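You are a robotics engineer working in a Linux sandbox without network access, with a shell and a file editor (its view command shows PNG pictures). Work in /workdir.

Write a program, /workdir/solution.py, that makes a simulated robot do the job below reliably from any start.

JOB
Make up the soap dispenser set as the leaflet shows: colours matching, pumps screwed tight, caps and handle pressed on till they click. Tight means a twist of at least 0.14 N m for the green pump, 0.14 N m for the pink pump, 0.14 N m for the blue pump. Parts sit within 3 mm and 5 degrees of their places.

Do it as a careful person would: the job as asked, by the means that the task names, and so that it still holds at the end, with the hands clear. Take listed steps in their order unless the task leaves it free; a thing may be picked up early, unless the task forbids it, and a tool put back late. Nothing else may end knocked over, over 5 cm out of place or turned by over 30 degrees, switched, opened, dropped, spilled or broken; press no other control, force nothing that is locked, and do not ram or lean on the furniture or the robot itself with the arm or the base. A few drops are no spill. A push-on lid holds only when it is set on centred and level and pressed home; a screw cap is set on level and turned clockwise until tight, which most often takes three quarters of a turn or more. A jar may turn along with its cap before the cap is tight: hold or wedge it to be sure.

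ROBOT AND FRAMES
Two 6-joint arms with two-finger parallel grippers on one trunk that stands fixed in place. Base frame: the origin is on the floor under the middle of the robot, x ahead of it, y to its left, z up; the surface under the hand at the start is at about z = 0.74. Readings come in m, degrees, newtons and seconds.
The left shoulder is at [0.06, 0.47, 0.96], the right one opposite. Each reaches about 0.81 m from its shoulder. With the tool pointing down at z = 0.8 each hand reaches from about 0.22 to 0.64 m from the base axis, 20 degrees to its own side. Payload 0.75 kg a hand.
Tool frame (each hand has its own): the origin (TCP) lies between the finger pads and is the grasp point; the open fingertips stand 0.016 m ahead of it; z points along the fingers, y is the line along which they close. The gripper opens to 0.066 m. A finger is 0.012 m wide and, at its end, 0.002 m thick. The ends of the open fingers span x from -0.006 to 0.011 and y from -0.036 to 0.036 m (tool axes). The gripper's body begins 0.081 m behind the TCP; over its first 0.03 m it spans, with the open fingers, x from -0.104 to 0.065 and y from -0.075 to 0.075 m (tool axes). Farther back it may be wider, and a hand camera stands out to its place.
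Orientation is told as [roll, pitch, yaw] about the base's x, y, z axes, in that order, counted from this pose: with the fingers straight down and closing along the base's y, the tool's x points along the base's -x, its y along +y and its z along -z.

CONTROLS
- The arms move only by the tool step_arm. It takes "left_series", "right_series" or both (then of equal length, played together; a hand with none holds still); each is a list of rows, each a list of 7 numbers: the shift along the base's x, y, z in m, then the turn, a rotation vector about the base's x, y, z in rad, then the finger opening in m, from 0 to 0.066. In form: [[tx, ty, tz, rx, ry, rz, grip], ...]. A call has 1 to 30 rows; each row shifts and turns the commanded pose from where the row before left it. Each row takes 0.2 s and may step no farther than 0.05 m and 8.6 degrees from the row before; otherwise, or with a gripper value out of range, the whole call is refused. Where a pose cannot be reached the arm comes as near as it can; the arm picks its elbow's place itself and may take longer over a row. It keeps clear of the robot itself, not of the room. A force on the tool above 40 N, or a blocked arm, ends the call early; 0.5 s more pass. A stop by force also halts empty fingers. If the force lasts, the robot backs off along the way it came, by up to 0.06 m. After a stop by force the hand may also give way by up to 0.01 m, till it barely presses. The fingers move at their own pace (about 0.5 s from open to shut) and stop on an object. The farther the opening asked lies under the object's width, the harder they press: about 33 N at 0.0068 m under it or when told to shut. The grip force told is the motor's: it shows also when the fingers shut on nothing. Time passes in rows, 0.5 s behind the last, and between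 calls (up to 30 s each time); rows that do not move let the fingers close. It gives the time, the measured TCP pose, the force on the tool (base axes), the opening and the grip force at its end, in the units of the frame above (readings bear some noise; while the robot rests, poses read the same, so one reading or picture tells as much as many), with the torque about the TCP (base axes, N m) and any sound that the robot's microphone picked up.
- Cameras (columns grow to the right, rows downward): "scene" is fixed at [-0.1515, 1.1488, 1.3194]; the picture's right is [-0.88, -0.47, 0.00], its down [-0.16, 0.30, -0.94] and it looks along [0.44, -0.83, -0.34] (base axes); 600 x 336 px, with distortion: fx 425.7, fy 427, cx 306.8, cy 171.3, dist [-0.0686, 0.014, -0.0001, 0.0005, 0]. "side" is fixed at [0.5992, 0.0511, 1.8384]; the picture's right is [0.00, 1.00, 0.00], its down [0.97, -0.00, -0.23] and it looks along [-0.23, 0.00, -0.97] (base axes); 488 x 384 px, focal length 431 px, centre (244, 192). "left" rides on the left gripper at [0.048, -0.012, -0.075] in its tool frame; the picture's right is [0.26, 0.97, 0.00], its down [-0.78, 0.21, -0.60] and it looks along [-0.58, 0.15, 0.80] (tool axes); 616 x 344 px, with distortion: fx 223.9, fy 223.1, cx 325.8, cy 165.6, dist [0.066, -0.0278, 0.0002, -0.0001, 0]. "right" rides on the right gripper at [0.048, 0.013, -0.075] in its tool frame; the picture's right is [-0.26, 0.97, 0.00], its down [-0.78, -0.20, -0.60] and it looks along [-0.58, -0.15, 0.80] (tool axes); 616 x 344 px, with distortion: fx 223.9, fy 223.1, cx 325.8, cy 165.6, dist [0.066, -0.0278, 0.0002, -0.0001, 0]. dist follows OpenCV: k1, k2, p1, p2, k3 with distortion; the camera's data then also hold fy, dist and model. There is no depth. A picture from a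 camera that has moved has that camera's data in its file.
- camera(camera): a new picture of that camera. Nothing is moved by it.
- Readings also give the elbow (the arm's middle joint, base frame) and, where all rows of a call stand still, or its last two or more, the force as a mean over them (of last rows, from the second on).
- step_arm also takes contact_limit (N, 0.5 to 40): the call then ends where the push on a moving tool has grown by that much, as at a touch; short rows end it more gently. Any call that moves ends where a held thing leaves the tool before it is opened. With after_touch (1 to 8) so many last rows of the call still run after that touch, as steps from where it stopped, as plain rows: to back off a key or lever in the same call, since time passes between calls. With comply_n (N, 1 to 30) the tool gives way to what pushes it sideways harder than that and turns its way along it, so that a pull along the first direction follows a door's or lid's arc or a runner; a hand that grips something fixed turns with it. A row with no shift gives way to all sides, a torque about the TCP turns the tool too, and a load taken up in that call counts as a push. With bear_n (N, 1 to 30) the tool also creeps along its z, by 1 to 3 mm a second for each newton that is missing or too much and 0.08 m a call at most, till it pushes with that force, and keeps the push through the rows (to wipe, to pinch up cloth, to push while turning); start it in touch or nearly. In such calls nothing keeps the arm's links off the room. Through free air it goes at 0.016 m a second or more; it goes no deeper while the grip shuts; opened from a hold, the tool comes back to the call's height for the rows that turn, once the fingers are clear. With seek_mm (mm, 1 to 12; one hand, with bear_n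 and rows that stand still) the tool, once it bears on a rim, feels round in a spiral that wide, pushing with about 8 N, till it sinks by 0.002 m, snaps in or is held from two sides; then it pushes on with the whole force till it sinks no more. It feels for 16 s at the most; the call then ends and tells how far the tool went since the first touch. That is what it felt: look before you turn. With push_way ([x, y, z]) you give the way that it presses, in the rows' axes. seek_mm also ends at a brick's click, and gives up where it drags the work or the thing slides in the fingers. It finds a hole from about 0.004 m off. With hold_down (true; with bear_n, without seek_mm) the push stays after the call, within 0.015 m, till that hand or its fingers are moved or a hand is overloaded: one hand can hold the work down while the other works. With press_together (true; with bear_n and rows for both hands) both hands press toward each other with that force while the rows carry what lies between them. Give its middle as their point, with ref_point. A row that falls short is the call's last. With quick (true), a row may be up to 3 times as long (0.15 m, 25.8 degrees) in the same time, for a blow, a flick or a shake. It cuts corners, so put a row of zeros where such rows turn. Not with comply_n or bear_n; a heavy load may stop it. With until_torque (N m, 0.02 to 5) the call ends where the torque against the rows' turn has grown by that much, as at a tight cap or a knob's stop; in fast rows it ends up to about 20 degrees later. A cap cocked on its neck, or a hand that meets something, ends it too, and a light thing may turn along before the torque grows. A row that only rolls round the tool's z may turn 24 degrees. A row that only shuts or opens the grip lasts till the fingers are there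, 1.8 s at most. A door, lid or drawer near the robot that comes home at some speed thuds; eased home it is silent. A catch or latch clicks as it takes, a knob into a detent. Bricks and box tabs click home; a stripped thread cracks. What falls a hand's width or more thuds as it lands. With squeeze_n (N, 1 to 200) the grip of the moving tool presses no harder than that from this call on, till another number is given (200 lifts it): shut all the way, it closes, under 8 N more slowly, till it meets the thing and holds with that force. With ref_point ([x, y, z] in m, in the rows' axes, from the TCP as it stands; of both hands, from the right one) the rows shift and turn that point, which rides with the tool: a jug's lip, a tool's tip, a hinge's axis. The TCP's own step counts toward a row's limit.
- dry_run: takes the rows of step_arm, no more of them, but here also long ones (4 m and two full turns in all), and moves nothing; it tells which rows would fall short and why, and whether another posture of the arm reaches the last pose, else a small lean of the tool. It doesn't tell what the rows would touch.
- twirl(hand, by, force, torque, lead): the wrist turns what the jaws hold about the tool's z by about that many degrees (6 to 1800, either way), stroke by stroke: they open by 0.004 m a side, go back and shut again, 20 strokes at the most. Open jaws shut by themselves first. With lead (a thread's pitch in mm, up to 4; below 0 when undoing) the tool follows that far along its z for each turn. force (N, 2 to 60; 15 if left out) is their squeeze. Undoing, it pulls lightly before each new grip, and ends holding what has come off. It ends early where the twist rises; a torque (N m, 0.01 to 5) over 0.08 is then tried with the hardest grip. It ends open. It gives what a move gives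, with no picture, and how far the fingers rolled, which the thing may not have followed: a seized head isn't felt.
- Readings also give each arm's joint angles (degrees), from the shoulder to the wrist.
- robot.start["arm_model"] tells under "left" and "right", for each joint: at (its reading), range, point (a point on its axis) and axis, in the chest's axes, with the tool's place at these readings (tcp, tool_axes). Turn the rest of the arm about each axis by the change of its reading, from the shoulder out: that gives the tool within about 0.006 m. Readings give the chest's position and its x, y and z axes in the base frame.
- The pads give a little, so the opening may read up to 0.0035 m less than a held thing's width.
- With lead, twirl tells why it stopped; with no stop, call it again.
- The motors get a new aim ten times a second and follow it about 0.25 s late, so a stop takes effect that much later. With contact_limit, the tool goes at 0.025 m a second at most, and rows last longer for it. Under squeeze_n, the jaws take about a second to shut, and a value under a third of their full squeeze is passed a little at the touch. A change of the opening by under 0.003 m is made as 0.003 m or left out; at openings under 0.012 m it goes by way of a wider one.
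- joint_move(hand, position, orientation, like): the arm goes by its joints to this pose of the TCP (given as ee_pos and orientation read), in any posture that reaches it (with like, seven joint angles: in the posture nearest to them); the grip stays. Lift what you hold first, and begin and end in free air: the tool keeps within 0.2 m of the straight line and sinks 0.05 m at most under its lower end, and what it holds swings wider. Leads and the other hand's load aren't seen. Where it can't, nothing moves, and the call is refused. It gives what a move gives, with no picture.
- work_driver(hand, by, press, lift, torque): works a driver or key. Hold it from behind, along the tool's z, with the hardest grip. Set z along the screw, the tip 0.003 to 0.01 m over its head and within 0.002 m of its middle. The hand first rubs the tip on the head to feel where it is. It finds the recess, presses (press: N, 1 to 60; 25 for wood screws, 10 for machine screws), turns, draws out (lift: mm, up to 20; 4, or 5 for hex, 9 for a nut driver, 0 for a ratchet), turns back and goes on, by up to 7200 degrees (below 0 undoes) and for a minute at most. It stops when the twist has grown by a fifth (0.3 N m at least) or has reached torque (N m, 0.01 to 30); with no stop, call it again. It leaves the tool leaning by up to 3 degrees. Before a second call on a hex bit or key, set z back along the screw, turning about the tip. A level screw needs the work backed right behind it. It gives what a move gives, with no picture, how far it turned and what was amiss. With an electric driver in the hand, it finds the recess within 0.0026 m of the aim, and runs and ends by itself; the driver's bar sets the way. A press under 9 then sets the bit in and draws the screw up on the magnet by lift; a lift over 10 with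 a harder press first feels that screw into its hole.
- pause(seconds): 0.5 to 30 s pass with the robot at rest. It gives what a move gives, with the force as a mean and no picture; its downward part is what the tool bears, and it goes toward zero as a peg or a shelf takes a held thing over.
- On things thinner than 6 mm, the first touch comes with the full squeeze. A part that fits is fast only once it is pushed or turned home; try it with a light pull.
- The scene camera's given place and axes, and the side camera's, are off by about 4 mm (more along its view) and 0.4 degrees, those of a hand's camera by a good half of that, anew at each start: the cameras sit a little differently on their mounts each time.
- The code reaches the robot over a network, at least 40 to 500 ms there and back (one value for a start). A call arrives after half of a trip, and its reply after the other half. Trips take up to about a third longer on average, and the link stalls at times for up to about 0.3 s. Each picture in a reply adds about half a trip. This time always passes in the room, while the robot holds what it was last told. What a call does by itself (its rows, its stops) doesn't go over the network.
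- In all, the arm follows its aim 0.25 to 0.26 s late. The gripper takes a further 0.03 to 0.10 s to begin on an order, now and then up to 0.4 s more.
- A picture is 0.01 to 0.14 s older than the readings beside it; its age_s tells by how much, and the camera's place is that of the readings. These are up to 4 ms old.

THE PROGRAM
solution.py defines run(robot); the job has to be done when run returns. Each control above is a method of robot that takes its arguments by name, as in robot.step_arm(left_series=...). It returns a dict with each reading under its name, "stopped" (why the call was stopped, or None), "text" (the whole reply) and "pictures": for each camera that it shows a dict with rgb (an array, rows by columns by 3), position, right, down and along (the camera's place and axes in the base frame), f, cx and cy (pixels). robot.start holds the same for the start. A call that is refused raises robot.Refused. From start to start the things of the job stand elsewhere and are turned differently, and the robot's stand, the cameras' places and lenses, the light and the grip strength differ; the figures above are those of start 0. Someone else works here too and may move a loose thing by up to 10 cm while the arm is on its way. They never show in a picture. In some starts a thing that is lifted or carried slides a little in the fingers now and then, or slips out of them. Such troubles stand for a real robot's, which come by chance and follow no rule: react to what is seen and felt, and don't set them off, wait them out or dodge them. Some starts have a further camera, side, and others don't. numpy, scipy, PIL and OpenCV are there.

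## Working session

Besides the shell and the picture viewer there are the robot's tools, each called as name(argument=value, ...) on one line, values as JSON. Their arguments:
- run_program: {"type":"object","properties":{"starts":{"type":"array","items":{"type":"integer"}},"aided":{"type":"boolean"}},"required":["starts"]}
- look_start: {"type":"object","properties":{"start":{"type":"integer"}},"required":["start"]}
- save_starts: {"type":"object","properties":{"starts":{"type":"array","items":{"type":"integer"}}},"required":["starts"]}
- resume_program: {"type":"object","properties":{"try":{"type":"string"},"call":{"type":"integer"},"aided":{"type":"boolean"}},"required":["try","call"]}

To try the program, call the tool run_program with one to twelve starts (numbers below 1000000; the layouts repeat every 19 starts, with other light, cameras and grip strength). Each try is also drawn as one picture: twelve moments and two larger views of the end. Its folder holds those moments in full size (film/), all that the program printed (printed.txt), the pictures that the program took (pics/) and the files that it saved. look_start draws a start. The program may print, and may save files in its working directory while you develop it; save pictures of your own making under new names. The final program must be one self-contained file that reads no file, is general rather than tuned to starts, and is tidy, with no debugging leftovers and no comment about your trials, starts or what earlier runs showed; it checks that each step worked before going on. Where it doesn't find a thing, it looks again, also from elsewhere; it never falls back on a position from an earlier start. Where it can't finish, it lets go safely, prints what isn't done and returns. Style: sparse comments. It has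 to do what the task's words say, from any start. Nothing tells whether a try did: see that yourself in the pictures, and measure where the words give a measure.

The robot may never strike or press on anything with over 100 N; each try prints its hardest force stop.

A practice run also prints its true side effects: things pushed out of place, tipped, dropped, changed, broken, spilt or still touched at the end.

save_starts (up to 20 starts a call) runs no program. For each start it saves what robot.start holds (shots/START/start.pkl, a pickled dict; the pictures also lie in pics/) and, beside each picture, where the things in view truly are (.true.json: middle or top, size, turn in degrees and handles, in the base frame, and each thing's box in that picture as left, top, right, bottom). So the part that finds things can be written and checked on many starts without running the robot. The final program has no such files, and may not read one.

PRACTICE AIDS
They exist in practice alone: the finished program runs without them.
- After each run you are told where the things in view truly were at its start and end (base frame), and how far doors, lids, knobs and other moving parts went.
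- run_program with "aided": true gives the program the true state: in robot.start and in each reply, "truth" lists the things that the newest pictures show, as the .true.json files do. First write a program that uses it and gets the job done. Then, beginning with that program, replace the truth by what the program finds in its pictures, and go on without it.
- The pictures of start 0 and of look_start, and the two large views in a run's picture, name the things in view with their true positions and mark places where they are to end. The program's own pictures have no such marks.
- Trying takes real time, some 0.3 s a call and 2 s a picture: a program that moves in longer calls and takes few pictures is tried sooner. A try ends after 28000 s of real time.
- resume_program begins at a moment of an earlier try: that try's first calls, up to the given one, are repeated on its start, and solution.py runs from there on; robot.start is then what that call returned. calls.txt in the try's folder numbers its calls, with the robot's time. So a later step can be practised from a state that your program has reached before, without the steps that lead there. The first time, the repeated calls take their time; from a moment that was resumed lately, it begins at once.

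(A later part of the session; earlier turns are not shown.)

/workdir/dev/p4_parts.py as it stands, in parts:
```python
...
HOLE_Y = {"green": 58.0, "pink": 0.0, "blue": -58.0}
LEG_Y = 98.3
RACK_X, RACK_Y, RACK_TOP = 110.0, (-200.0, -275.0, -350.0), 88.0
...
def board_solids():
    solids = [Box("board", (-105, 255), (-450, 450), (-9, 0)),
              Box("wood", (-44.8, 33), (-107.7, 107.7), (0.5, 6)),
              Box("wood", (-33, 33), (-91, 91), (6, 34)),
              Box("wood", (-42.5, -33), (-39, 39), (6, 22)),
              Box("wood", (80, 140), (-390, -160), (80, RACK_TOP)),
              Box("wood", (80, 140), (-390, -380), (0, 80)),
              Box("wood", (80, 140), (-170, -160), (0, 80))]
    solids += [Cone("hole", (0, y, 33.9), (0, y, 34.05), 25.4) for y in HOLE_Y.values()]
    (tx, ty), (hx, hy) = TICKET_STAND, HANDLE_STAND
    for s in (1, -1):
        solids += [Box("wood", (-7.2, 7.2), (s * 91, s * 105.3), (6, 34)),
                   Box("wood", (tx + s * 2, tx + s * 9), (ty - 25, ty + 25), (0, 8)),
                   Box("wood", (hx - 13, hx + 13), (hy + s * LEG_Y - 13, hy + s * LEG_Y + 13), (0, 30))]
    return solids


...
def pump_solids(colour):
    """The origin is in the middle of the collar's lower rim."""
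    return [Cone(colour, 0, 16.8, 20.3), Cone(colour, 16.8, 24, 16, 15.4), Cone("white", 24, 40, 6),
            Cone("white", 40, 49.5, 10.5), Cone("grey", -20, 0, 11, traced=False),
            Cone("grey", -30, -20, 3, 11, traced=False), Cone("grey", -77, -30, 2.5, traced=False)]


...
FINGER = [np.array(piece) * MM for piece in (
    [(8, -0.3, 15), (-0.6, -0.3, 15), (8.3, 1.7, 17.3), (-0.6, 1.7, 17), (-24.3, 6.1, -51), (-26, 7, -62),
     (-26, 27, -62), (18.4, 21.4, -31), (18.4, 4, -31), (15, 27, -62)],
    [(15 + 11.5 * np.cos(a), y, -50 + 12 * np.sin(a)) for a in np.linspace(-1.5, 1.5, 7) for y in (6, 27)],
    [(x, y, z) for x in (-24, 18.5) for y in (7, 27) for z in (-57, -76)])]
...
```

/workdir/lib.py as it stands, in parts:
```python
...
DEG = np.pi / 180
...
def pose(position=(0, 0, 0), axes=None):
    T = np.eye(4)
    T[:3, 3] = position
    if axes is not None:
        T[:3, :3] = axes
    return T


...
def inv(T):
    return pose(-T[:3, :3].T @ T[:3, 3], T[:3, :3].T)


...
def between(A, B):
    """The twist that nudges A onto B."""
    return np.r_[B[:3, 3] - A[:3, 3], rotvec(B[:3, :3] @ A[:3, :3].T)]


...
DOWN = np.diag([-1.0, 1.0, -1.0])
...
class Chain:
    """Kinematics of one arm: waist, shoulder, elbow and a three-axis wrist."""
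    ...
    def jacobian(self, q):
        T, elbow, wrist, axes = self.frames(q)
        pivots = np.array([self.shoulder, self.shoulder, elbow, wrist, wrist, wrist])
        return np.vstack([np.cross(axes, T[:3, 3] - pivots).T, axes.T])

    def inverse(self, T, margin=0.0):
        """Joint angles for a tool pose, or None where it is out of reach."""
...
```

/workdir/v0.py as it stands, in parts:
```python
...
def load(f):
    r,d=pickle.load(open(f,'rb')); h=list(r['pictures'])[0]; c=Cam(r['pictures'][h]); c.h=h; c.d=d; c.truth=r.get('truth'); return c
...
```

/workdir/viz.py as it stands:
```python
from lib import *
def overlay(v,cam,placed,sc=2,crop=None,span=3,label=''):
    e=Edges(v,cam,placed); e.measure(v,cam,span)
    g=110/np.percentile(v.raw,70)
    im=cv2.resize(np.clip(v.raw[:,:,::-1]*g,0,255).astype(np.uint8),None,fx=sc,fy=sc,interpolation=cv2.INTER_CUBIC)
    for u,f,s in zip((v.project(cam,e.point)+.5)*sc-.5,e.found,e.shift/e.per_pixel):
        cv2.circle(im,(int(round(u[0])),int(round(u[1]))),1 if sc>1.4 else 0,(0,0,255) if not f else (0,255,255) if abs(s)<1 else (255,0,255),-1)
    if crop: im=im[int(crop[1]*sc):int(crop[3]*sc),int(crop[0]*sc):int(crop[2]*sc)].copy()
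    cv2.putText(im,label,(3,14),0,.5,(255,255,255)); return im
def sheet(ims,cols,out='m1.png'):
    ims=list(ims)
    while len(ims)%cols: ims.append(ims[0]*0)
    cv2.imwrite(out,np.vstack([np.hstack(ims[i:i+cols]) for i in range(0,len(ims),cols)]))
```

View /workdir/m1.png

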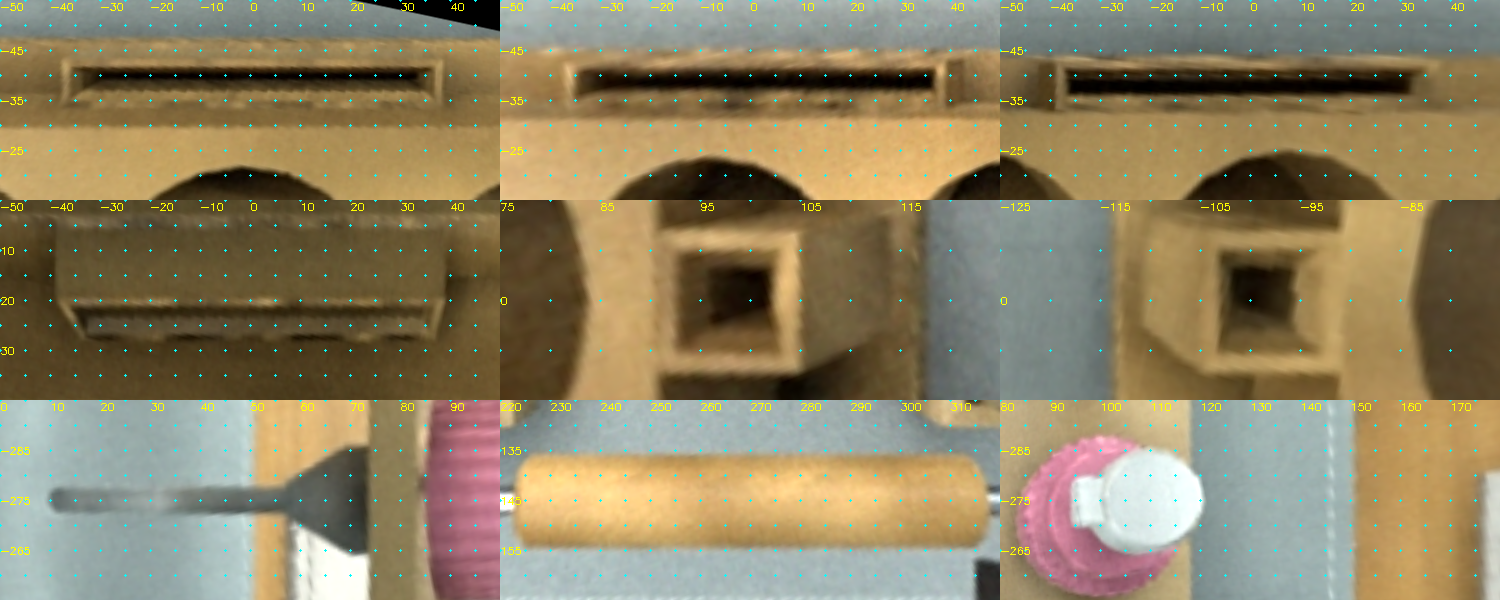

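```bash
cd /workdir
sed -i 's/Box("wood", (-42.5, -33), (-39, 39), (6, 22))/Box("wood", (-42.5, -33), (-38, 38), (6, 20))/; s/LEG_Y = 98.3/LEG_Y = 98.0/; s/(-7.2, 7.2), (s \* 91, s \* 105.3)/(-7.1, 7.1), (s * 91, s * 105)/; s/Cone("grey", -20, 0, 11/Cone("grey", -16, 0, 11/; s/Cone("grey", -30, -20, 3/Cone("grey", -30, -16, 3/; s/, 180)/, 180.5)/g; s/tx + s \* 9)/tx + s * 9.5)/; s/(hx - 13, hx + 13), (hy + s \* LEG_Y - 13, hy + s \* LEG_Y + 13)/(hx - 13.3, hx + 13.3), (hy + s * (LEG_Y - 13.3), hy + s * (LEG_Y + 13.3))/; s/(-33, 33), (-91, 91), (6, 34)/(-32.8, 32.8), (-90.8, 90.8), (6, 34)/; s/(-44.8, 33)/(-44.8, 32.8)/;s/(s \* 91, s/(s * 90, s/;s/(-42.5, -33)/(-42.5, -32)/' dev/p4_parts.py; ./build.sh; python3 t8.py 3 3 | tail -1
cat > t10.py <<'E'
from lib import *
C=[c for c in pickle.load(open('cams.pkl','rb')) if c['q'][1]>.75]
NOM,OFF,G=pickle.load(open('mounts.pkl','rb'))
st=pickle.load(open('shots/1/start.pkl','rb')); CH={h:Chain(st['arm_model'][h],pose(st['chest position'])) for h in('left','right')}
for c in C:
    h=c['h']; d=c['d']; c['read']=pose(d[h+'_ee_pos'],Rotation.from_euler('xyz',d[h+'_orientation'],degrees=True).as_matrix()@DOWN); c['read2']=c['v']@inv(NOM[h]); c['true']=c['cam']@inv(c['mount']); c['jq']=CH[h].inverse(c['read2'],-.1)
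if __name__=='__main__':
  for s,h in((2,'left'),(11,'right')):
    print(s,h)
    for c in [c for c in C if c['s']==s and c['h']==h][:16]:
        e=between(c['read2'],c['true']); q=c['jq']
        print((q/DEG).round().astype(int),'err',(e*[1e3,1e3,1e3,57.3,57.3,57.3]).round(1),'dq',(np.linalg.solve(CH[h].jacobian(q),e)/DEG).round(1))
E
python3 t10.py | sed 's/  */ /g'
```

```text
[534.     0.91   0.16]
2 left
[-37 27 71 -39 89 -45] err [ 2.3 0.2 6.1 -1.1 1.3 2.2] dq [ 0.8 -0.5 0.4 -1.8 -0.3 -1.2]
[-52 22 67 -19 86 -84] err [-1. 0.9 4.1 -1.2 1.7 2.1] dq [ 0.7 -0.7 0.8 -1.9 -0.4 -1.4]
[-57 10 93 -19 60 -93] err [-0.1 0.6 4. -1.3 2.1 2.5] dq [ 0.8 -0.6 0.5 -2.2 -0.2 -1.3]
[ -62 35 53 -5 83 -130] err [-1.5 1.2 3.6 -1.4 1.9 2.1] dq [ 0.7 -0.9 1. -2.1 -0.6 -1.5]
[-40 3 102 -31 68 16] err [ 1. -1. 4.4 -1.4 1.6 2.5] dq [ 0.7 -0.4 0.3 -2. -0.3 -1.3]
[-56 41 33 -9 112 14] err [-1.1 0.6 2.8 -1.2 1.2 1.8] dq [ 0.6 -1.3 1.9 -1.9 -1.2 -1.5]
[-74 -2 113 12 40 -95] err [-0.8 1. 2.9 -1.5 2.5 2.7] dq [ 0.6 -0.6 0.1 -2.2 -0. -1.5]
[-59 10 89 -12 67 -61] err [-0.7 0.5 3.8 -1.4 1.9 2.4] dq [ 0.8 -0.6 0.5 -2.1 -0.3 -1.3]
[-84 31 57 17 95 -55] err [-1.6 1.1 1.2 -1.3 1.7 2.1] dq [ 0.6 -0.7 0.6 -1.9 -0.5 -1.8]
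[-54 23 74 -15 83 -34] err [-0.3 -0. 3.7 -1.2 1.5 2.4] dq [ 0.7 -0.6 0.6 -1.9 -0.4 -1.3]
[ -74 33 55 7 83 -160] err [-2.5 1.5 2.6 -1.4 2. 2.2] dq [ 0.5 -1. 1.1 -2. -0.6 -1.8]
[-54 5 105 -27 47 -81] err [ 1.1 0.6 4.3 -1.3 2.2 2.6] dq [ 0.8 -0.5 0.3 -2.2 -0. -1.2]
[-61 37 47 -7 93 -57] err [-0.9 1.1 3.3 -1.3 1.7 2. ] dq [ 0.7 -1. 1.3 -2. -0.8 -1.5]
[-59 37 48 -11 97 -60] err [-0.6 0.8 3.9 -1.1 1.5 2.1] dq [ 0.7 -0.8 0.9 -1.9 -0.5 -1.4]
[-65 36 51 2 99 -6] err [-1.5 -0.1 2.2 -1.4 1.3 2.2] dq [ 0.6 -0.7 0.8 -2. -0.7 -1.7]
[ -57 1 97 -10 58 -138] err [-1.7 0.8 3.4 -1.6 2.1 2.2] dq [ 0.6 -0.7 0.5 -2.1 -0.2 -1.4]
11 right
[ 59 0 107 7 55 28] err [-1.4 1.1 3.9 1.7 1.5 -1.9] dq [-0.5 -0.6 0.3 2. -0.5 0.8]
[ 79 13 90 -21 67 125] err [-2.3 -0.3 2.6 1.8 1.6 -1.7] dq [-0.4 -0.8 0.4 1.7 -0.7 1.2]
[ 27 17 86 30 88 -52] err [ 0.3 0.4 4. 1. 0.8 -1.8] dq [-0.6 -0.4 0.3 1.5 -0.1 1. ]
[ 58 10 86 9 66 129] err [-1.1 -0.2 4. 1.7 1.3 -1.7] dq [-0.6 -0.8 0.7 1.8 -0.7 0.9]
[ 41 27 63 20 100 -29] err [-1.2 0.5 4. 1.1 0.9 -1.6] dq [-0.5 -0.6 0.6 1.6 -0.4 1.1]
[ 62 4 100 0 52 144] err [-1.2 -0.2 3.5 1.8 1.5 -1.8] dq [-0.5 -0.8 0.5 1.8 -0.7 1. ]
[ 35 14 93 27 76 -14] err [ 0.2 1.2 3.7 1.3 1. -1.9] dq [-0.6 -0.4 0.4 1.7 -0.3 0.8]
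[ 63 22 60 6 86 140] err [-1.3 -1.1 4.1 1.6 1.3 -1.5] dq [-0.6 -1.1 1.1 1.7 -1. 1. ]
[ 30 8 105 47 67 41] err [ 2. 0.2 4.1 1.1 1.1 -2. ] dq [-0.6 -0.4 0.4 1.6 -0.3 0.8]
[ 88 -1 109 -35 56 137] err [-2.4 -1.3 1.7 1.8 2. -1.5] dq [-0.3 -0.9 0.4 1.5 -0.8 1.4]
[ 48 25 70 23 79 132] err [-0.3 -0.3 4.4 1.4 1.1 -1.8] dq [-0.6 -0.8 1. 1.7 -0.8 0.8]
[46 29 62 29 89 94] err [-0. -0.1 4.4 1.2 1.1 -1.7] dq [-0.6 -0.8 1. 1.7 -0.8 0.8]
[ 87 30 63 -26 96 -4] err [-3.1 0.3 2.7 1.5 1.7 -1.4] dq [-0.3 -0.6 -0.2 1.9 -0.1 1.2]
[ 87 30 62 -23 98 47] err [-2.7 0.1 2.2 1.6 1.6 -1.4] dq [-0.4 -0.8 0.3 1.9 -0.6 1.4]
[ 76 41 45 -13 100 150] err [-2. -0.4 2.8 1.6 1.2 -1.4] dq [-0.4 -1.3 1.4 1.7 -1.2 1.4]
[ 56 4 96 4 68 -16] err [-2.1 0.9 4. 1.6 1.3 -1.8] dq [-0.5 -0.6 0.2 1.8 -0.2 1. ]
```

```bash
cd /workdir && ls && cat build.sh && wc -l dev/*.py
```

```text
build.sh
cams.pkl
dev
k0.py
lib.py
m1.png
m2.png
mont.py
mounts.pkl
pics
plot.py
runs
shots
solution.py
start0
t1.py
t10.py
t2.py
t3.py
t4.py
t5.py
t6.py
t7.py
t8.py
t9.py
tr.py
v0.py
viz.py
#!/bin/bash
cd /workdir; cat dev/p[0-9]*.py > lib.py
   32 dev/base0.py
   28 dev/kin0.py
  148 dev/p1_kin.py
   83 dev/p2_arm.py
   90 dev/p3_shape.py
   67 dev/p4_parts.py
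  166 dev/p5_view.py
   11 dev/x_common.py
  625 total
```

```bash
cd /workdir && cat dev/p1_kin.py dev/p2_arm.py
```

```text
"""Makes up the soap dispenser set: bottles, pumps, caps, price ticket, handle."""
import cv2
import numpy as np
from scipy.spatial.transform import Rotation
import pickle, time, os, sys  # DBG
np.set_printoptions(linewidth=200, suppress=True, precision=2)  # DBG
def dbg(*a): print(*a, file=open(os.environ.get('DBGLOG', 'log.txt'), 'a'))  # DBG

MM = 1e-3
DEG = np.pi / 180
EX, EY, EZ = np.eye(3)
OPEN = 0.066


class Trouble(Exception):
    """A step did not work out."""


# ---------------------------------------------------------------- poses

def rot(vector):
    return cv2.Rodrigues(np.asarray(vector, float))[0]


def rotvec(matrix):
    return Rotation.from_matrix(matrix[:3, :3]).as_rotvec()


def pose(position=(0, 0, 0), axes=None):
    T = np.eye(4)
    T[:3, 3] = position
    if axes is not None:
        T[:3, :3] = axes
    return T


def turn(axis, angle):
    return pose(axes=rot(np.asarray(axis) * angle))


def inv(T):
    return pose(-T[:3, :3].T @ T[:3, 3], T[:3, :3].T)


def apply(T, points):
    return np.asarray(points) @ T[:3, :3].T + T[:3, 3]


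def nudge(T, twist):
    """Shift a pose and turn it about its own origin, both in the outer axes."""
    return pose(T[:3, 3] + twist[:3], rot(twist[3:]) @ T[:3, :3])


def between(A, B):
    """The twist that nudges A onto B."""
    return np.r_[B[:3, 3] - A[:3, 3], rotvec(B[:3, :3] @ A[:3, :3].T)]


def raised(T, height):
    return pose(EZ * height) @ T


def norm(v):
    return np.linalg.norm(v, axis=-1)


def unit(v):
    return v / np.maximum(norm(v), 1e-12)[..., None]


def wrap(angle):
    return (angle + np.pi) % (2 * np.pi) - np.pi


def heading(T):
    return np.arctan2(T[1, 0] - T[0, 1], T[0, 0] + T[1, 1])


def lean(T):
    return np.arccos(np.clip(T[2, 2], -1, 1))


# ---------------------------------------------------------------- arms

DOWN = np.diag([-1.0, 1.0, -1.0])
JOINTS = [0, 1, 3, 4, 5, 6]
FRICTION_LAG = np.array([0.35, 0.88, 0.6, 0.4, 0.1, 0.4]) * DEG
STIFFNESS = np.array([43.0, 130.0, 110.0, 40.0, 37.0, 10.0])


def about_y(a):
    c, s = np.cos(a), np.sin(a)
    return np.array([[c, 0, s], [0, 1.0, 0], [-s, 0, c]])


def about_z(a):
    c, s = np.cos(a), np.sin(a)
    return np.array([[c, -s, 0], [s, c, 0], [0, 0, 1.0]])


class Chain:
    """Kinematics of one arm: waist, shoulder, elbow and a three-axis wrist."""

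    def __init__(self, model, chest):
        points = apply(chest, model["point"])
        self.shoulder = points[1]
        self.upper = norm(points[3] - points[1])
        self.fore = norm(points[5] - points[3])
        self.hand = norm(apply(chest, model["tcp"]) - points[5])
        rise = points[3] - points[1]
        outward = unit((points[5] - points[1])[:2])
        self.crook = np.arctan2(rise[:2] @ outward, rise[2]) - model["at"][1] * DEG
        self.low, self.high = np.array(model["range"])[JOINTS].T * DEG

    def frames(self, q):
        A = about_z(q[0])
        B = A @ about_y(q[1] + q[2])
        C = B @ about_z(q[3])
        R = C @ about_y(q[4]) @ about_z(q[5])
        elbow = self.shoulder + A @ about_y(q[1] + self.crook)[:, 2] * self.upper
        wrist = elbow + B[:, 2] * self.fore
        axes = np.array([A[:, 2], A[:, 1], A[:, 1], B[:, 2], C[:, 1], R[:, 2]])
        return pose(wrist + R[:, 2] * self.hand, R), elbow, wrist, axes

    def forward(self, q):
        return self.frames(q)[0]

    def jacobian(self, q):
        T, elbow, wrist, axes = self.frames(q)
        pivots = np.array([self.shoulder, self.shoulder, elbow, wrist, wrist, wrist])
        return np.vstack([np.cross(axes, T[:3, 3] - pivots).T, axes.T])

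    def inverse(self, T, margin=0.0):
        """Joint angles for a tool pose, or None where it is out of reach."""
        w = T[:3, 3] - T[:3, 2] * self.hand - self.shoulder
        c = (w @ w - self.upper ** 2 - self.fore ** 2) / (2 * self.upper * self.fore)
        if abs(c) > 0.995:
            return None
        bend = np.arccos(c)
        slope = np.arctan2(np.hypot(w[0], w[1]), w[2])
        slope -= np.arctan2(self.fore * np.sin(bend), self.upper + self.fore * c)
        waist = np.arctan2(w[1], w[0])
        M = (about_z(waist) @ about_y(slope + bend)).T @ T[:3, :3]
        q = np.array([waist, slope - self.crook, bend + self.crook, np.arctan2(M[1, 2], M[0, 2]),
                      np.arccos(np.clip(M[2, 2], -1, 1)), np.arctan2(M[2, 1], -M[2, 0])])
        if (q < self.low + margin).any() or (q > self.high - margin).any():
            return None
        return q


class Link:
    """The line to the robot; keeps the newest readings."""

    def __init__(self, robot):
        self.robot = robot
        self.read = dict(robot.start)
        self.calls = 0  # DBG

    def call(self, name, **arguments):
        try:
            reply = getattr(self.robot, name)(**arguments)
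        except self.robot.Refused as refusal:
            raise Trouble(f"{name} was refused: {refusal}")
        self.read.update(reply)
        self.calls += 1  # DBG
        extra = [l for l in reply['text'].split('\n') if not l.startswith(('time', 'left_', 'right_', 'chest', 'left j', 'right j', 'taken'))]  # DBG
        if extra: dbg('   !', self.calls, extra)  # DBG
        pickle.dump((self.calls, name, arguments, reply), open('trace.pkl', 'ab'))  # DBG
        return reply


class Arm:
    """Moves one arm through joint angles, leading each joint by its friction lag."""

    def __init__(self, link, side):
        self.link, self.side = link, side
        chest = pose(link.read["chest position"], np.array(link.read["chest axes"]).T)
        self.chain = Chain(link.read["arm_model"][side], chest)
        self.opening = OPEN
        self.lag = np.zeros(6)
        self.load = np.zeros(6)

    def reading(self, name):
        return np.array(self.link.read[f"{self.side}_{name}"], float)

    @property
    def width(self):
        return float(self.reading("width"))

    @property
    def read_pose(self):
        axes = Rotation.from_euler("xyz", self.reading("orientation"), degrees=True).as_matrix()
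        return pose(self.reading("ee_pos"), axes @ DOWN)

    @property
    def q(self):
        q = self.reading("joint angles")[JOINTS] * DEG
        if self.side == "left":
            q[[0, 3, 5]] *= -1
        J = self.chain.jacobian(q)[:3]
        miss = self.reading("ee_pos") - self.chain.forward(q)[:3, 3]
        return q + J.T @ np.linalg.solve(J @ J.T + 1e-3 * np.eye(3), miss)

    def send(self, aims, **options):
        """Play commanded joint angles as rows; the first aim is the standing one."""
        poses = [self.chain.forward(q) for q in aims]
        rows = []
        for A, B in zip(poses, poses[1:]):
            step = between(A, B)
            parts = int(max(norm(step[:3]) / 0.049, norm(step[3:]) / (8.5 * DEG))) + 1
            rows += [[*map(float, step / parts), float(self.opening)]] * parts
        for first in range(0, len(rows), 30):
            reply = self.link.call("step_arm", **{f"{self.side}_series": rows[first:first + 30]}, **options)
            if reply["stopped"]:
                self.lag[:] = 0
                break
        return reply

    def follow(self, path, rest=1, **options):
        q = self.q
        aims = [q + self.lag + self.load]
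        for target in path:
            share = np.clip((target - q) / (0.12 * DEG), -1, 1)
            self.lag = self.lag + np.abs(share) * (np.sign(share) * FRICTION_LAG - self.lag)
            aims.append(target + self.lag + self.load)
            q = target
        return self.send(aims + aims[-1:] * rest, **options)

    def grip(self, opening, **options):
        self.opening = opening
        return self.send([self.q] * 3, **options)
```

```bash
cd /workdir && cat dev/p3_shape.py dev/p4_parts.py dev/p5_view.py
```

```text
# ---------------------------------------------------------------- shapes (sizes given in mm)

class Box:
    def __init__(self, stuff, x, y, z, traced=True):
        self.stuff, self.traced = stuff, traced
        low, high = np.sort(np.array([x, y, z], float)).T * MM
        self.place, self.half = pose((low + high) / 2), (high - low) / 2
        self.reach = norm(self.half)

    def hit(self, eye, rays):
        rays = np.where(np.abs(rays) < 1e-9, 1e-9, rays)
        a, b = (-self.half - eye) / rays, (self.half - eye) / rays
        enter, leave = np.minimum(a, b).max(1), np.maximum(a, b).min(1)
        return np.where((enter <= leave) & (enter > 0), enter, np.inf)

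    def distance(self, points):
        d = np.abs(points) - self.half
        return norm(np.maximum(d, 0)) + np.minimum(d.max(-1), 0)

    def outline(self, eye, step):
        """Points and tangents of the silhouette as seen from eye."""
        points, tangents = [np.zeros((0, 3))], [np.zeros((0, 3))]
        for k in range(3):
            i, j = (k + 1) % 3, (k + 2) % 3
            count = int(2 * self.half[k] / step)
            for si, sj in ((1, 1), (1, -1), (-1, 1), (-1, -1)):
                if count and (si * eye[i] > self.half[i]) != (sj * eye[j] > self.half[j]):
                    p = np.zeros((count, 3))
                    p[:, i], p[:, j] = si, sj
                    p[:, k] = (2 * np.arange(count) + 1) / count - 1
                    points.append(p * self.half)
                    tangents.append(np.tile(np.eye(3)[k], (count, 1)))
        return np.vstack(points), np.vstack(tangents)


class Cone:
    """A cylinder or a cut cone between two points; a bare number is a height on the z axis."""

    def __init__(self, stuff, a, b, radius, end_radius=None, traced=True):
        self.stuff, self.traced = stuff, traced
        a, b = (np.array([0, 0, p] if np.isscalar(p) else p, float) * MM for p in (a, b))
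        z = unit(b - a)
        y = unit(np.cross(z, EX))
        self.place = pose((a + b) / 2, np.array([np.cross(y, z), y, z]).T)
        self.half = norm(b - a) / 2
        end_radius = radius if end_radius is None else end_radius
        self.radius = (radius + end_radius) / 2 * MM
        self.taper = (end_radius - radius) * MM / (2 * self.half)
        self.reach = np.hypot(self.half, max(radius, end_radius) * MM)

    def hit(self, eye, rays):
        r, k = self.radius + self.taper * eye[2], self.taper
        dz = np.where(np.abs(rays[:, 2]) < 1e-9, 1e-9, rays[:, 2])
        a = rays[:, 0] ** 2 + rays[:, 1] ** 2 - (k * dz) ** 2 + 1e-12
        b = rays[:, :2] @ eye[:2] - r * k * dz
        root = b * b - a * (eye[:2] @ eye[:2] - r * r)
        t = (-b - np.sqrt(np.maximum(root, 0))) / a
        best = np.where((root > 0) & (t > 0) & (np.abs(eye[2] + t * dz) <= self.half), t, np.inf)
        end = np.sign(eye[2]) * self.half
        t = (end - eye[2]) / dz
        inside = norm(eye[:2] + t[:, None] * rays[:, :2]) <= self.radius + k * end
        return np.minimum(best, np.where(inside & (t > 0), t, np.inf))

    def distance(self, points):
        z = points[..., 2]
        side = norm(points[..., :2]) - self.radius - self.taper * np.clip(z, -self.half, self.half)
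        end = np.abs(z) - self.half
        return np.hypot(np.maximum(side, 0), np.maximum(end, 0)) + np.minimum(np.maximum(side, end), 0)

    def outline(self, eye, step):
        points, tangents = [np.zeros((0, 3))], [np.zeros((0, 3))]
        off, level = norm(eye[:2]), self.radius + self.taper * eye[2]
        count = int(2 * self.half / step + 0.5)
        if count and off > abs(level):
            z = ((2 * np.arange(count) + 1) / count - 1) * self.half
            for sign in (1, -1):
                angle = np.arctan2(eye[1], eye[0]) + sign * np.arccos(level / off)
                out = np.array([np.cos(angle), np.sin(angle), 0])
                points.append(np.outer(self.radius + self.taper * z, out) + np.outer(z, EZ))
                tangents.append(np.tile(EZ + self.taper * out, (count, 1)))
        for sign in (1, -1):
            r = self.radius + sign * self.taper * self.half
            angle = np.linspace(0, 2 * np.pi, int(2 * np.pi * r / step) + 3, endpoint=False)
            out = np.c_[np.cos(angle), np.sin(angle), 0 * angle]
            out = out[(out @ eye > level) != (sign * eye[2] > self.half)]
            points.append(out * r + EZ * sign * self.half)
            tangents.append(np.cross(EZ, out))
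        return np.vstack(points), np.vstack(tangents)


# ---------------------------------------------------------------- the set
# The board's frame lies on its surface under the carrier's middle hole, x away from the pocket.

COLOURS = ("green", "pink", "blue")
HOLE_Y = {"green": 58.0, "pink": 0.0, "blue": -58.0}
LEG_Y = 98.0
RACK_X, RACK_Y, RACK_TOP = 110.0, (-200.0, -275.0, -350.0), 88.0
TICKET_STAND, HANDLE_STAND = (150.0, 20.0), (145.0, 270.0)


def board_solids():
    solids = [Box("board", (-105, 255), (-450, 450), (-9, 0)),
              Box("wood", (-44.8, 32.8), (-107.7, 107.7), (0.5, 6)),
              Box("wood", (-32.8, 32.8), (-90.8, 90.8), (6, 34)),
              Box("wood", (-42.5, -32), (-38, 38), (6, 20)),
              Box("wood", (80, 140), (-390, -160), (80, RACK_TOP)),
              Box("wood", (80, 140), (-390, -380), (0, 80)),
              Box("wood", (80, 140), (-170, -160), (0, 80))]
    solids += [Cone("hole", (0, y, 33.9), (0, y, 34.05), 25.4) for y in HOLE_Y.values()]
    (tx, ty), (hx, hy) = TICKET_STAND, HANDLE_STAND
    for s in (1, -1):
        solids += [Box("wood", (-7.1, 7.1), (s * 90, s * 105), (6, 34)),
                   Box("wood", (tx + s * 2, tx + s * 9.5), (ty - 25, ty + 25), (0, 8)),
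                   Box("wood", (hx - 13.3, hx + 13.3), (hy + s * (LEG_Y - 13.3), hy + s * (LEG_Y + 13.3)), (0, 30))]
    return solids


def bottle_solids(colour):
    return [Cone(colour, 0.5, 3, 23, 24.7), Cone(colour, 3, 85, 24.7), Cone(colour, 85, 90, 24.7, 22.7),
            Cone(colour, 90, 93, 22.7, 17), Cone(colour, 93, 106, 16.8), Cone("hole", 105.9, 106.05, 14)]


def pump_solids(colour):
    """The origin is in the middle of the collar's lower rim."""
    return [Cone(colour, 0, 16.8, 20.3), Cone(colour, 16.8, 24, 16, 15.4), Cone("white", 24, 40, 6),
            Cone("white", 40, 49.5, 10.5), Cone("grey", -16, 0, 11, traced=False),
            Cone("grey", -30, -16, 3, 11, traced=False), Cone("grey", -77, -30, 2.5, traced=False)]


def cap_solids(colour):
    return [Cone(colour, 0.3, 34.2, 17.8), Cone(colour, 34.2, 37, 17.8, 15)]


def ticket_solids():
    return [Box("ticket", (-1.5, 1.5), (-34.8, 34.8), (0.3, 42))]


def handle_solids():
    solids = [Cone("wood", (0, -44, 180.5), (0, 44, 180.5), 8.8)]
    for s in (1, -1):
        solids += [Cone("steel", (0, s * 44, 180.5), (0, s * 86, 180.5), 3),
                   Cone("steel", (0, s * 86, 180.5), (0, s * LEG_Y, 167), 4, traced=False),
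                   Cone("steel", (0, s * LEG_Y, 0), (0, s * LEG_Y, 167), 3)]
    return solids


# One finger in tool axes, y counted from the pad: three convex pieces, and three straight edges.
FINGER = [np.array(piece) * MM for piece in (
    [(8, -0.3, 15), (-0.6, -0.3, 15), (8.3, 1.7, 17.3), (-0.6, 1.7, 17), (-24.3, 6.1, -51), (-26, 7, -62),
     (-26, 27, -62), (18.4, 21.4, -31), (18.4, 4, -31), (15, 27, -62)],
    [(15 + 11.5 * np.cos(a), y, -50 + 12 * np.sin(a)) for a in np.linspace(-1.5, 1.5, 7) for y in (6, 27)],
    [(x, y, z) for x in (-24, 18.5) for y in (7, 27) for z in (-57, -76)])]
FINGER_EDGES = [((8.02, -0.26, 14.87), (-0.57, -0.34, 14.81), np.linspace(0.25, 0.75, 4)),
                ((-0.57, -0.34, 14.81), (-24.22, 6.09, -51.29), np.linspace(0.05, 0.85, 24)),
                ((8.32, 1.61, 17.31), (18.42, 21.39, -31.38), np.linspace(0.05, 0.7, 16))]


# ---------------------------------------------------------------- pictures

STUFFS = ["none", "board", "hole", "white", "grey", "steel", "wood", "ticket", "green", "pink", "blue"]
STUFF = {name: index for index, name in enumerate(STUFFS)}
BOARD_TINT = np.array([0.88, 1.0, 1.05])
# hue, its tolerance (degrees) and the least saturation, with the board taken as neutral
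HUES = {"wood": (32, 20, 0.3), "ticket": (25, 45, 0.6), "green": (135, 40, 0.25),
        "pink": (342, 22, 0.22), "blue": (217, 28, 0.3)}


class View:
    """One picture, with a soft mask for each colour."""

    def __init__(self, picture):
        axes = np.array([picture["right"], picture["down"], picture["along"]], float).T
        u, _, v = np.linalg.svd(axes)
        self.told = pose(picture["position"], u @ v)
        self.focal = np.array([picture["f"], picture.get("fy", picture["f"])])
        self.centre = np.array([picture["cx"], picture["cy"]])
        self.dist = np.array(picture.get("dist", np.zeros(5)), float)
        self.raw = cv2.GaussianBlur(np.asarray(picture["rgb"], np.float32), (0, 0), 0.6)
        self.size = np.array(self.raw.shape[1::-1])
        self.widest = 1.1 * np.sum((np.maximum(self.centre, self.size - self.centre) / self.focal) ** 2)
        self.clear = np.zeros(self.raw.shape[:2], np.float32)
        self.clear[2:-2, 2:-2] = 1
        self.balance(BOARD_TINT)

    def balance(self, tint):
        rgb = self.raw / np.float32(tint / tint[1])
        self.rgb, self.light = rgb, rgb.mean(2)
        hue, saturation, value = cv2.split(cv2.cvtColor(cv2.GaussianBlur(rgb, (0, 0), 0.6), cv2.COLOR_RGB2HSV))
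        saturation = saturation * value / (value + 6)
        self.saturation = saturation
        self.masks = {}
        for name, (middle, spread, least) in HUES.items():
            off = np.abs((hue - middle + 180) % 360 - 180)
            self.masks[name] = np.clip((spread - off) / 8 + 0.5, 0, 1) * np.clip((saturation - least) / 0.12 + 0.5, 0, 1)

    def hide(self, camera, points):
        hull = cv2.convexHull(np.int32(np.round(self.project(camera, points))))
        cv2.fillConvexPoly(self.clear, hull, 0)
        cv2.polylines(self.clear, [hull], True, 0, 4)

    def hide_fingers(self, mount, width):
        for piece in FINGER:
            for side in (1, -1):
                self.hide(mount, (piece + EY * width / 2) * (1, side, 1))

    def project(self, camera, points):
        local = (np.asarray(points) - camera[:3, 3]) @ camera[:3, :3]
        depth = np.maximum(local[..., 2], 1e-4)
        x, y = local[..., 0] / depth, local[..., 1] / depth
        r2 = x * x + y * y
        k1, k2, p1, p2, _ = self.dist
        near = np.minimum(r2, self.widest)
        scale = 1 + k1 * near + k2 * near ** 2
        inside = r2 < self.widest
        flat = np.stack([x * scale + inside * (2 * p1 * x * y + p2 * (r2 + 2 * x * x)),
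                         y * scale + inside * (2 * p2 * x * y + p1 * (r2 + 2 * y * y))], -1)
        return np.clip(flat * self.focal + self.centre, -9000, 9000)

    def rays(self, camera, pixels):
        K = np.array([[self.focal[0], 0, self.centre[0]], [0, self.focal[1], self.centre[1]], [0, 0, 1]])
        flat = cv2.undistortPoints(np.asarray(pixels, float).reshape(-1, 1, 2), K, self.dist).reshape(-1, 2)
        return unit(np.c_[flat, np.ones(len(flat))]) @ camera[:3, :3].T


def sample(image, pixels):
    flat = np.float32(pixels).reshape(-1, 2)
    grid = np.zeros((len(flat) // 1024 + 1, 1024, 2), np.float32)
    grid.reshape(-1, 2)[:len(flat)] = flat
    values = cv2.remap(image, grid, None, cv2.INTER_LINEAR).reshape(-1, *image.shape[2:])
    return values[:len(flat)].reshape(np.shape(pixels)[:-1] + image.shape[2:])


def cast(placed, eye, rays):
    """Index and distance of the first solid on each ray; placed lists (owner, solid, pose)."""
    first, depth = np.full(len(rays), -1), np.full(len(rays), np.inf)
    for index, (_, solid, T) in enumerate(placed):
        to_middle = T[:3, 3] - eye
        outside = to_middle @ to_middle - solid.reach ** 2
        near = np.flatnonzero(rays @ to_middle > np.sqrt(outside)) if outside > 0 else np.arange(len(rays))
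        if len(near):
            t = solid.hit(-to_middle @ T[:3, :3], rays[near] @ T[:3, :3])
            closer = t < depth[near]
            first[near[closer]], depth[near[closer]] = index, t[closer]
    return first, depth


class Edges:
    """Sample points on the visible outlines, with the stuff expected on either side."""

    def __init__(self, view, camera, placed, spacing=4.0):
        eye, focal = camera[:3, 3], view.focal[0]
        points, normals, solids = [np.zeros((0, 3))], [np.zeros((0, 3))], [np.zeros(0, int)]
        for index, (_, solid, T) in enumerate(placed):
            to_middle = T[:3, 3] - eye
            if solid.traced and to_middle @ camera[:3, 2] > 0.45 * norm(to_middle) - solid.reach:
                step = spacing * max(norm(to_middle), 0.08) / focal * (2 if solid.stuff == "board" else 1)
                p, t = solid.outline(-to_middle @ T[:3, :3], step)
                p = apply(T, p)
                n = unit(np.cross(t @ T[:3, :3].T, p - eye))
                points.append(p)
                normals.append(n * np.sign(-n @ to_middle)[:, None])
                solids.append(np.full(len(p), index))
        self.point, self.normal, self.solid = np.vstack(points), np.vstack(normals), np.hstack(solids)
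        self.keep(sample(view.clear, view.project(camera, self.point)) > 0.99)
        reach = norm(self.point - eye)
        rays = (self.point - eye) / reach[:, None]
        offsets = np.array([-1.8, -0.15, 0.15, 2.5]) / focal
        first, depth = cast(placed, eye, (rays + offsets[:, None, None] * self.normal).reshape(-1, 3))
        first, depth = first.reshape(4, -1), depth.reshape(4, -1)
        stuffs = np.array([STUFF[solid.stuff] for _, solid, _ in placed] + [0])
        self.inner, self.outer = stuffs[self.solid], stuffs[first[2]]
        self.keep((stuffs[first[0]] == self.inner) & (stuffs[first[1]] == self.inner)
                  & (np.abs(depth[1] - reach) < 8 * MM) & (depth[2] > reach - 2 * MM)
                  & (self.outer != self.inner) & (stuffs[first[3]] == self.outer))

    def keep(self, which):
        for name, values in vars(self).items():
            setattr(self, name, values[which])

    def measure(self, view, camera, span):
        """Find each edge within span pixels; shift is the angle from the model to it along the normal."""
        eye = camera[:3, 3]
        reach = norm(self.point - eye)[:, None]
        pixel = view.project(camera, self.point)
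        across = view.project(camera, self.point + 1e-3 * reach * self.normal) - pixel
        along = unit(view.project(camera, self.point + 1e-3 * np.cross(self.normal, self.point - eye)) - pixel)
        self.per_pixel = 1e-3 / np.maximum(norm(across), 1e-6)
        span = np.broadcast_to(span, len(pixel))
        half = int(2 * np.max(span, initial=1)) + 6
        steps = np.arange(-half, half + 1) / 2
        line = pixel[:, None] + steps[:, None] * unit(across)[:, None]
        band = line + np.array([-1.2, 0, 1.2])[:, None, None, None] * along[:, None]
        inside, outside = slice(0, -8), slice(8, None)
        rgb = sample(view.rgb, band).mean(0)
        level = (rgb[:, inside] + rgb[:, outside]).mean(2) / 2 + 8
        change = rgb[:, 6:-2] - rgb[:, 2:-6]
        lighter = change.mean(2)
        hole = self.inner == STUFF["hole"]
        slope = np.where(hole[:, None], lighter, norm(change - 0.6 * lighter[..., None]))
        fits = np.ones_like(slope)
        plain = self.inner < STUFF["wood"]
        for name in HUES:
            for sign, rows in ((1, self.inner == STUFF[name]), (-1, plain & (self.outer == STUFF[name]))):
                if name == "wood" and sign < 0:
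                    rows = rows | (self.inner == STUFF["board"])
                if rows.any():
                    mask = sample(view.masks[name], band[:, rows]).mean(0)
                    fits[rows] = np.where(hole[rows, None], mask[:, outside], sign * (mask[:, inside] - mask[:, outside]))
        clear = sample(view.clear, line) > 0.99
        strength = slope / level
        peak = np.zeros_like(slope, bool)
        peak[:, 1:-1] = (slope[:, 1:-1] >= slope[:, :-2]) & (slope[:, 1:-1] > slope[:, 2:])
        steps = steps[4:-4]
        usable = peak & clear[:, inside] & clear[:, outside] & (fits > 0.3) & (strength > 0.07)
        usable &= np.abs(steps) <= span[:, None]
        score = usable * np.abs(strength) * fits * np.exp(-(steps / span[:, None]) ** 2)
        best = np.clip(score.argmax(1), 1, len(steps) - 2)
        rows = np.arange(len(best))
        a, b, c = (slope[rows, best + k] for k in (-1, 0, 1))
        self.found = score[rows, best] > 0
        self.shift = self.found * (steps[best] + 0.25 * (a - c) / np.minimum(a - 2 * b + c, -1e-6)) * self.per_pixel
```

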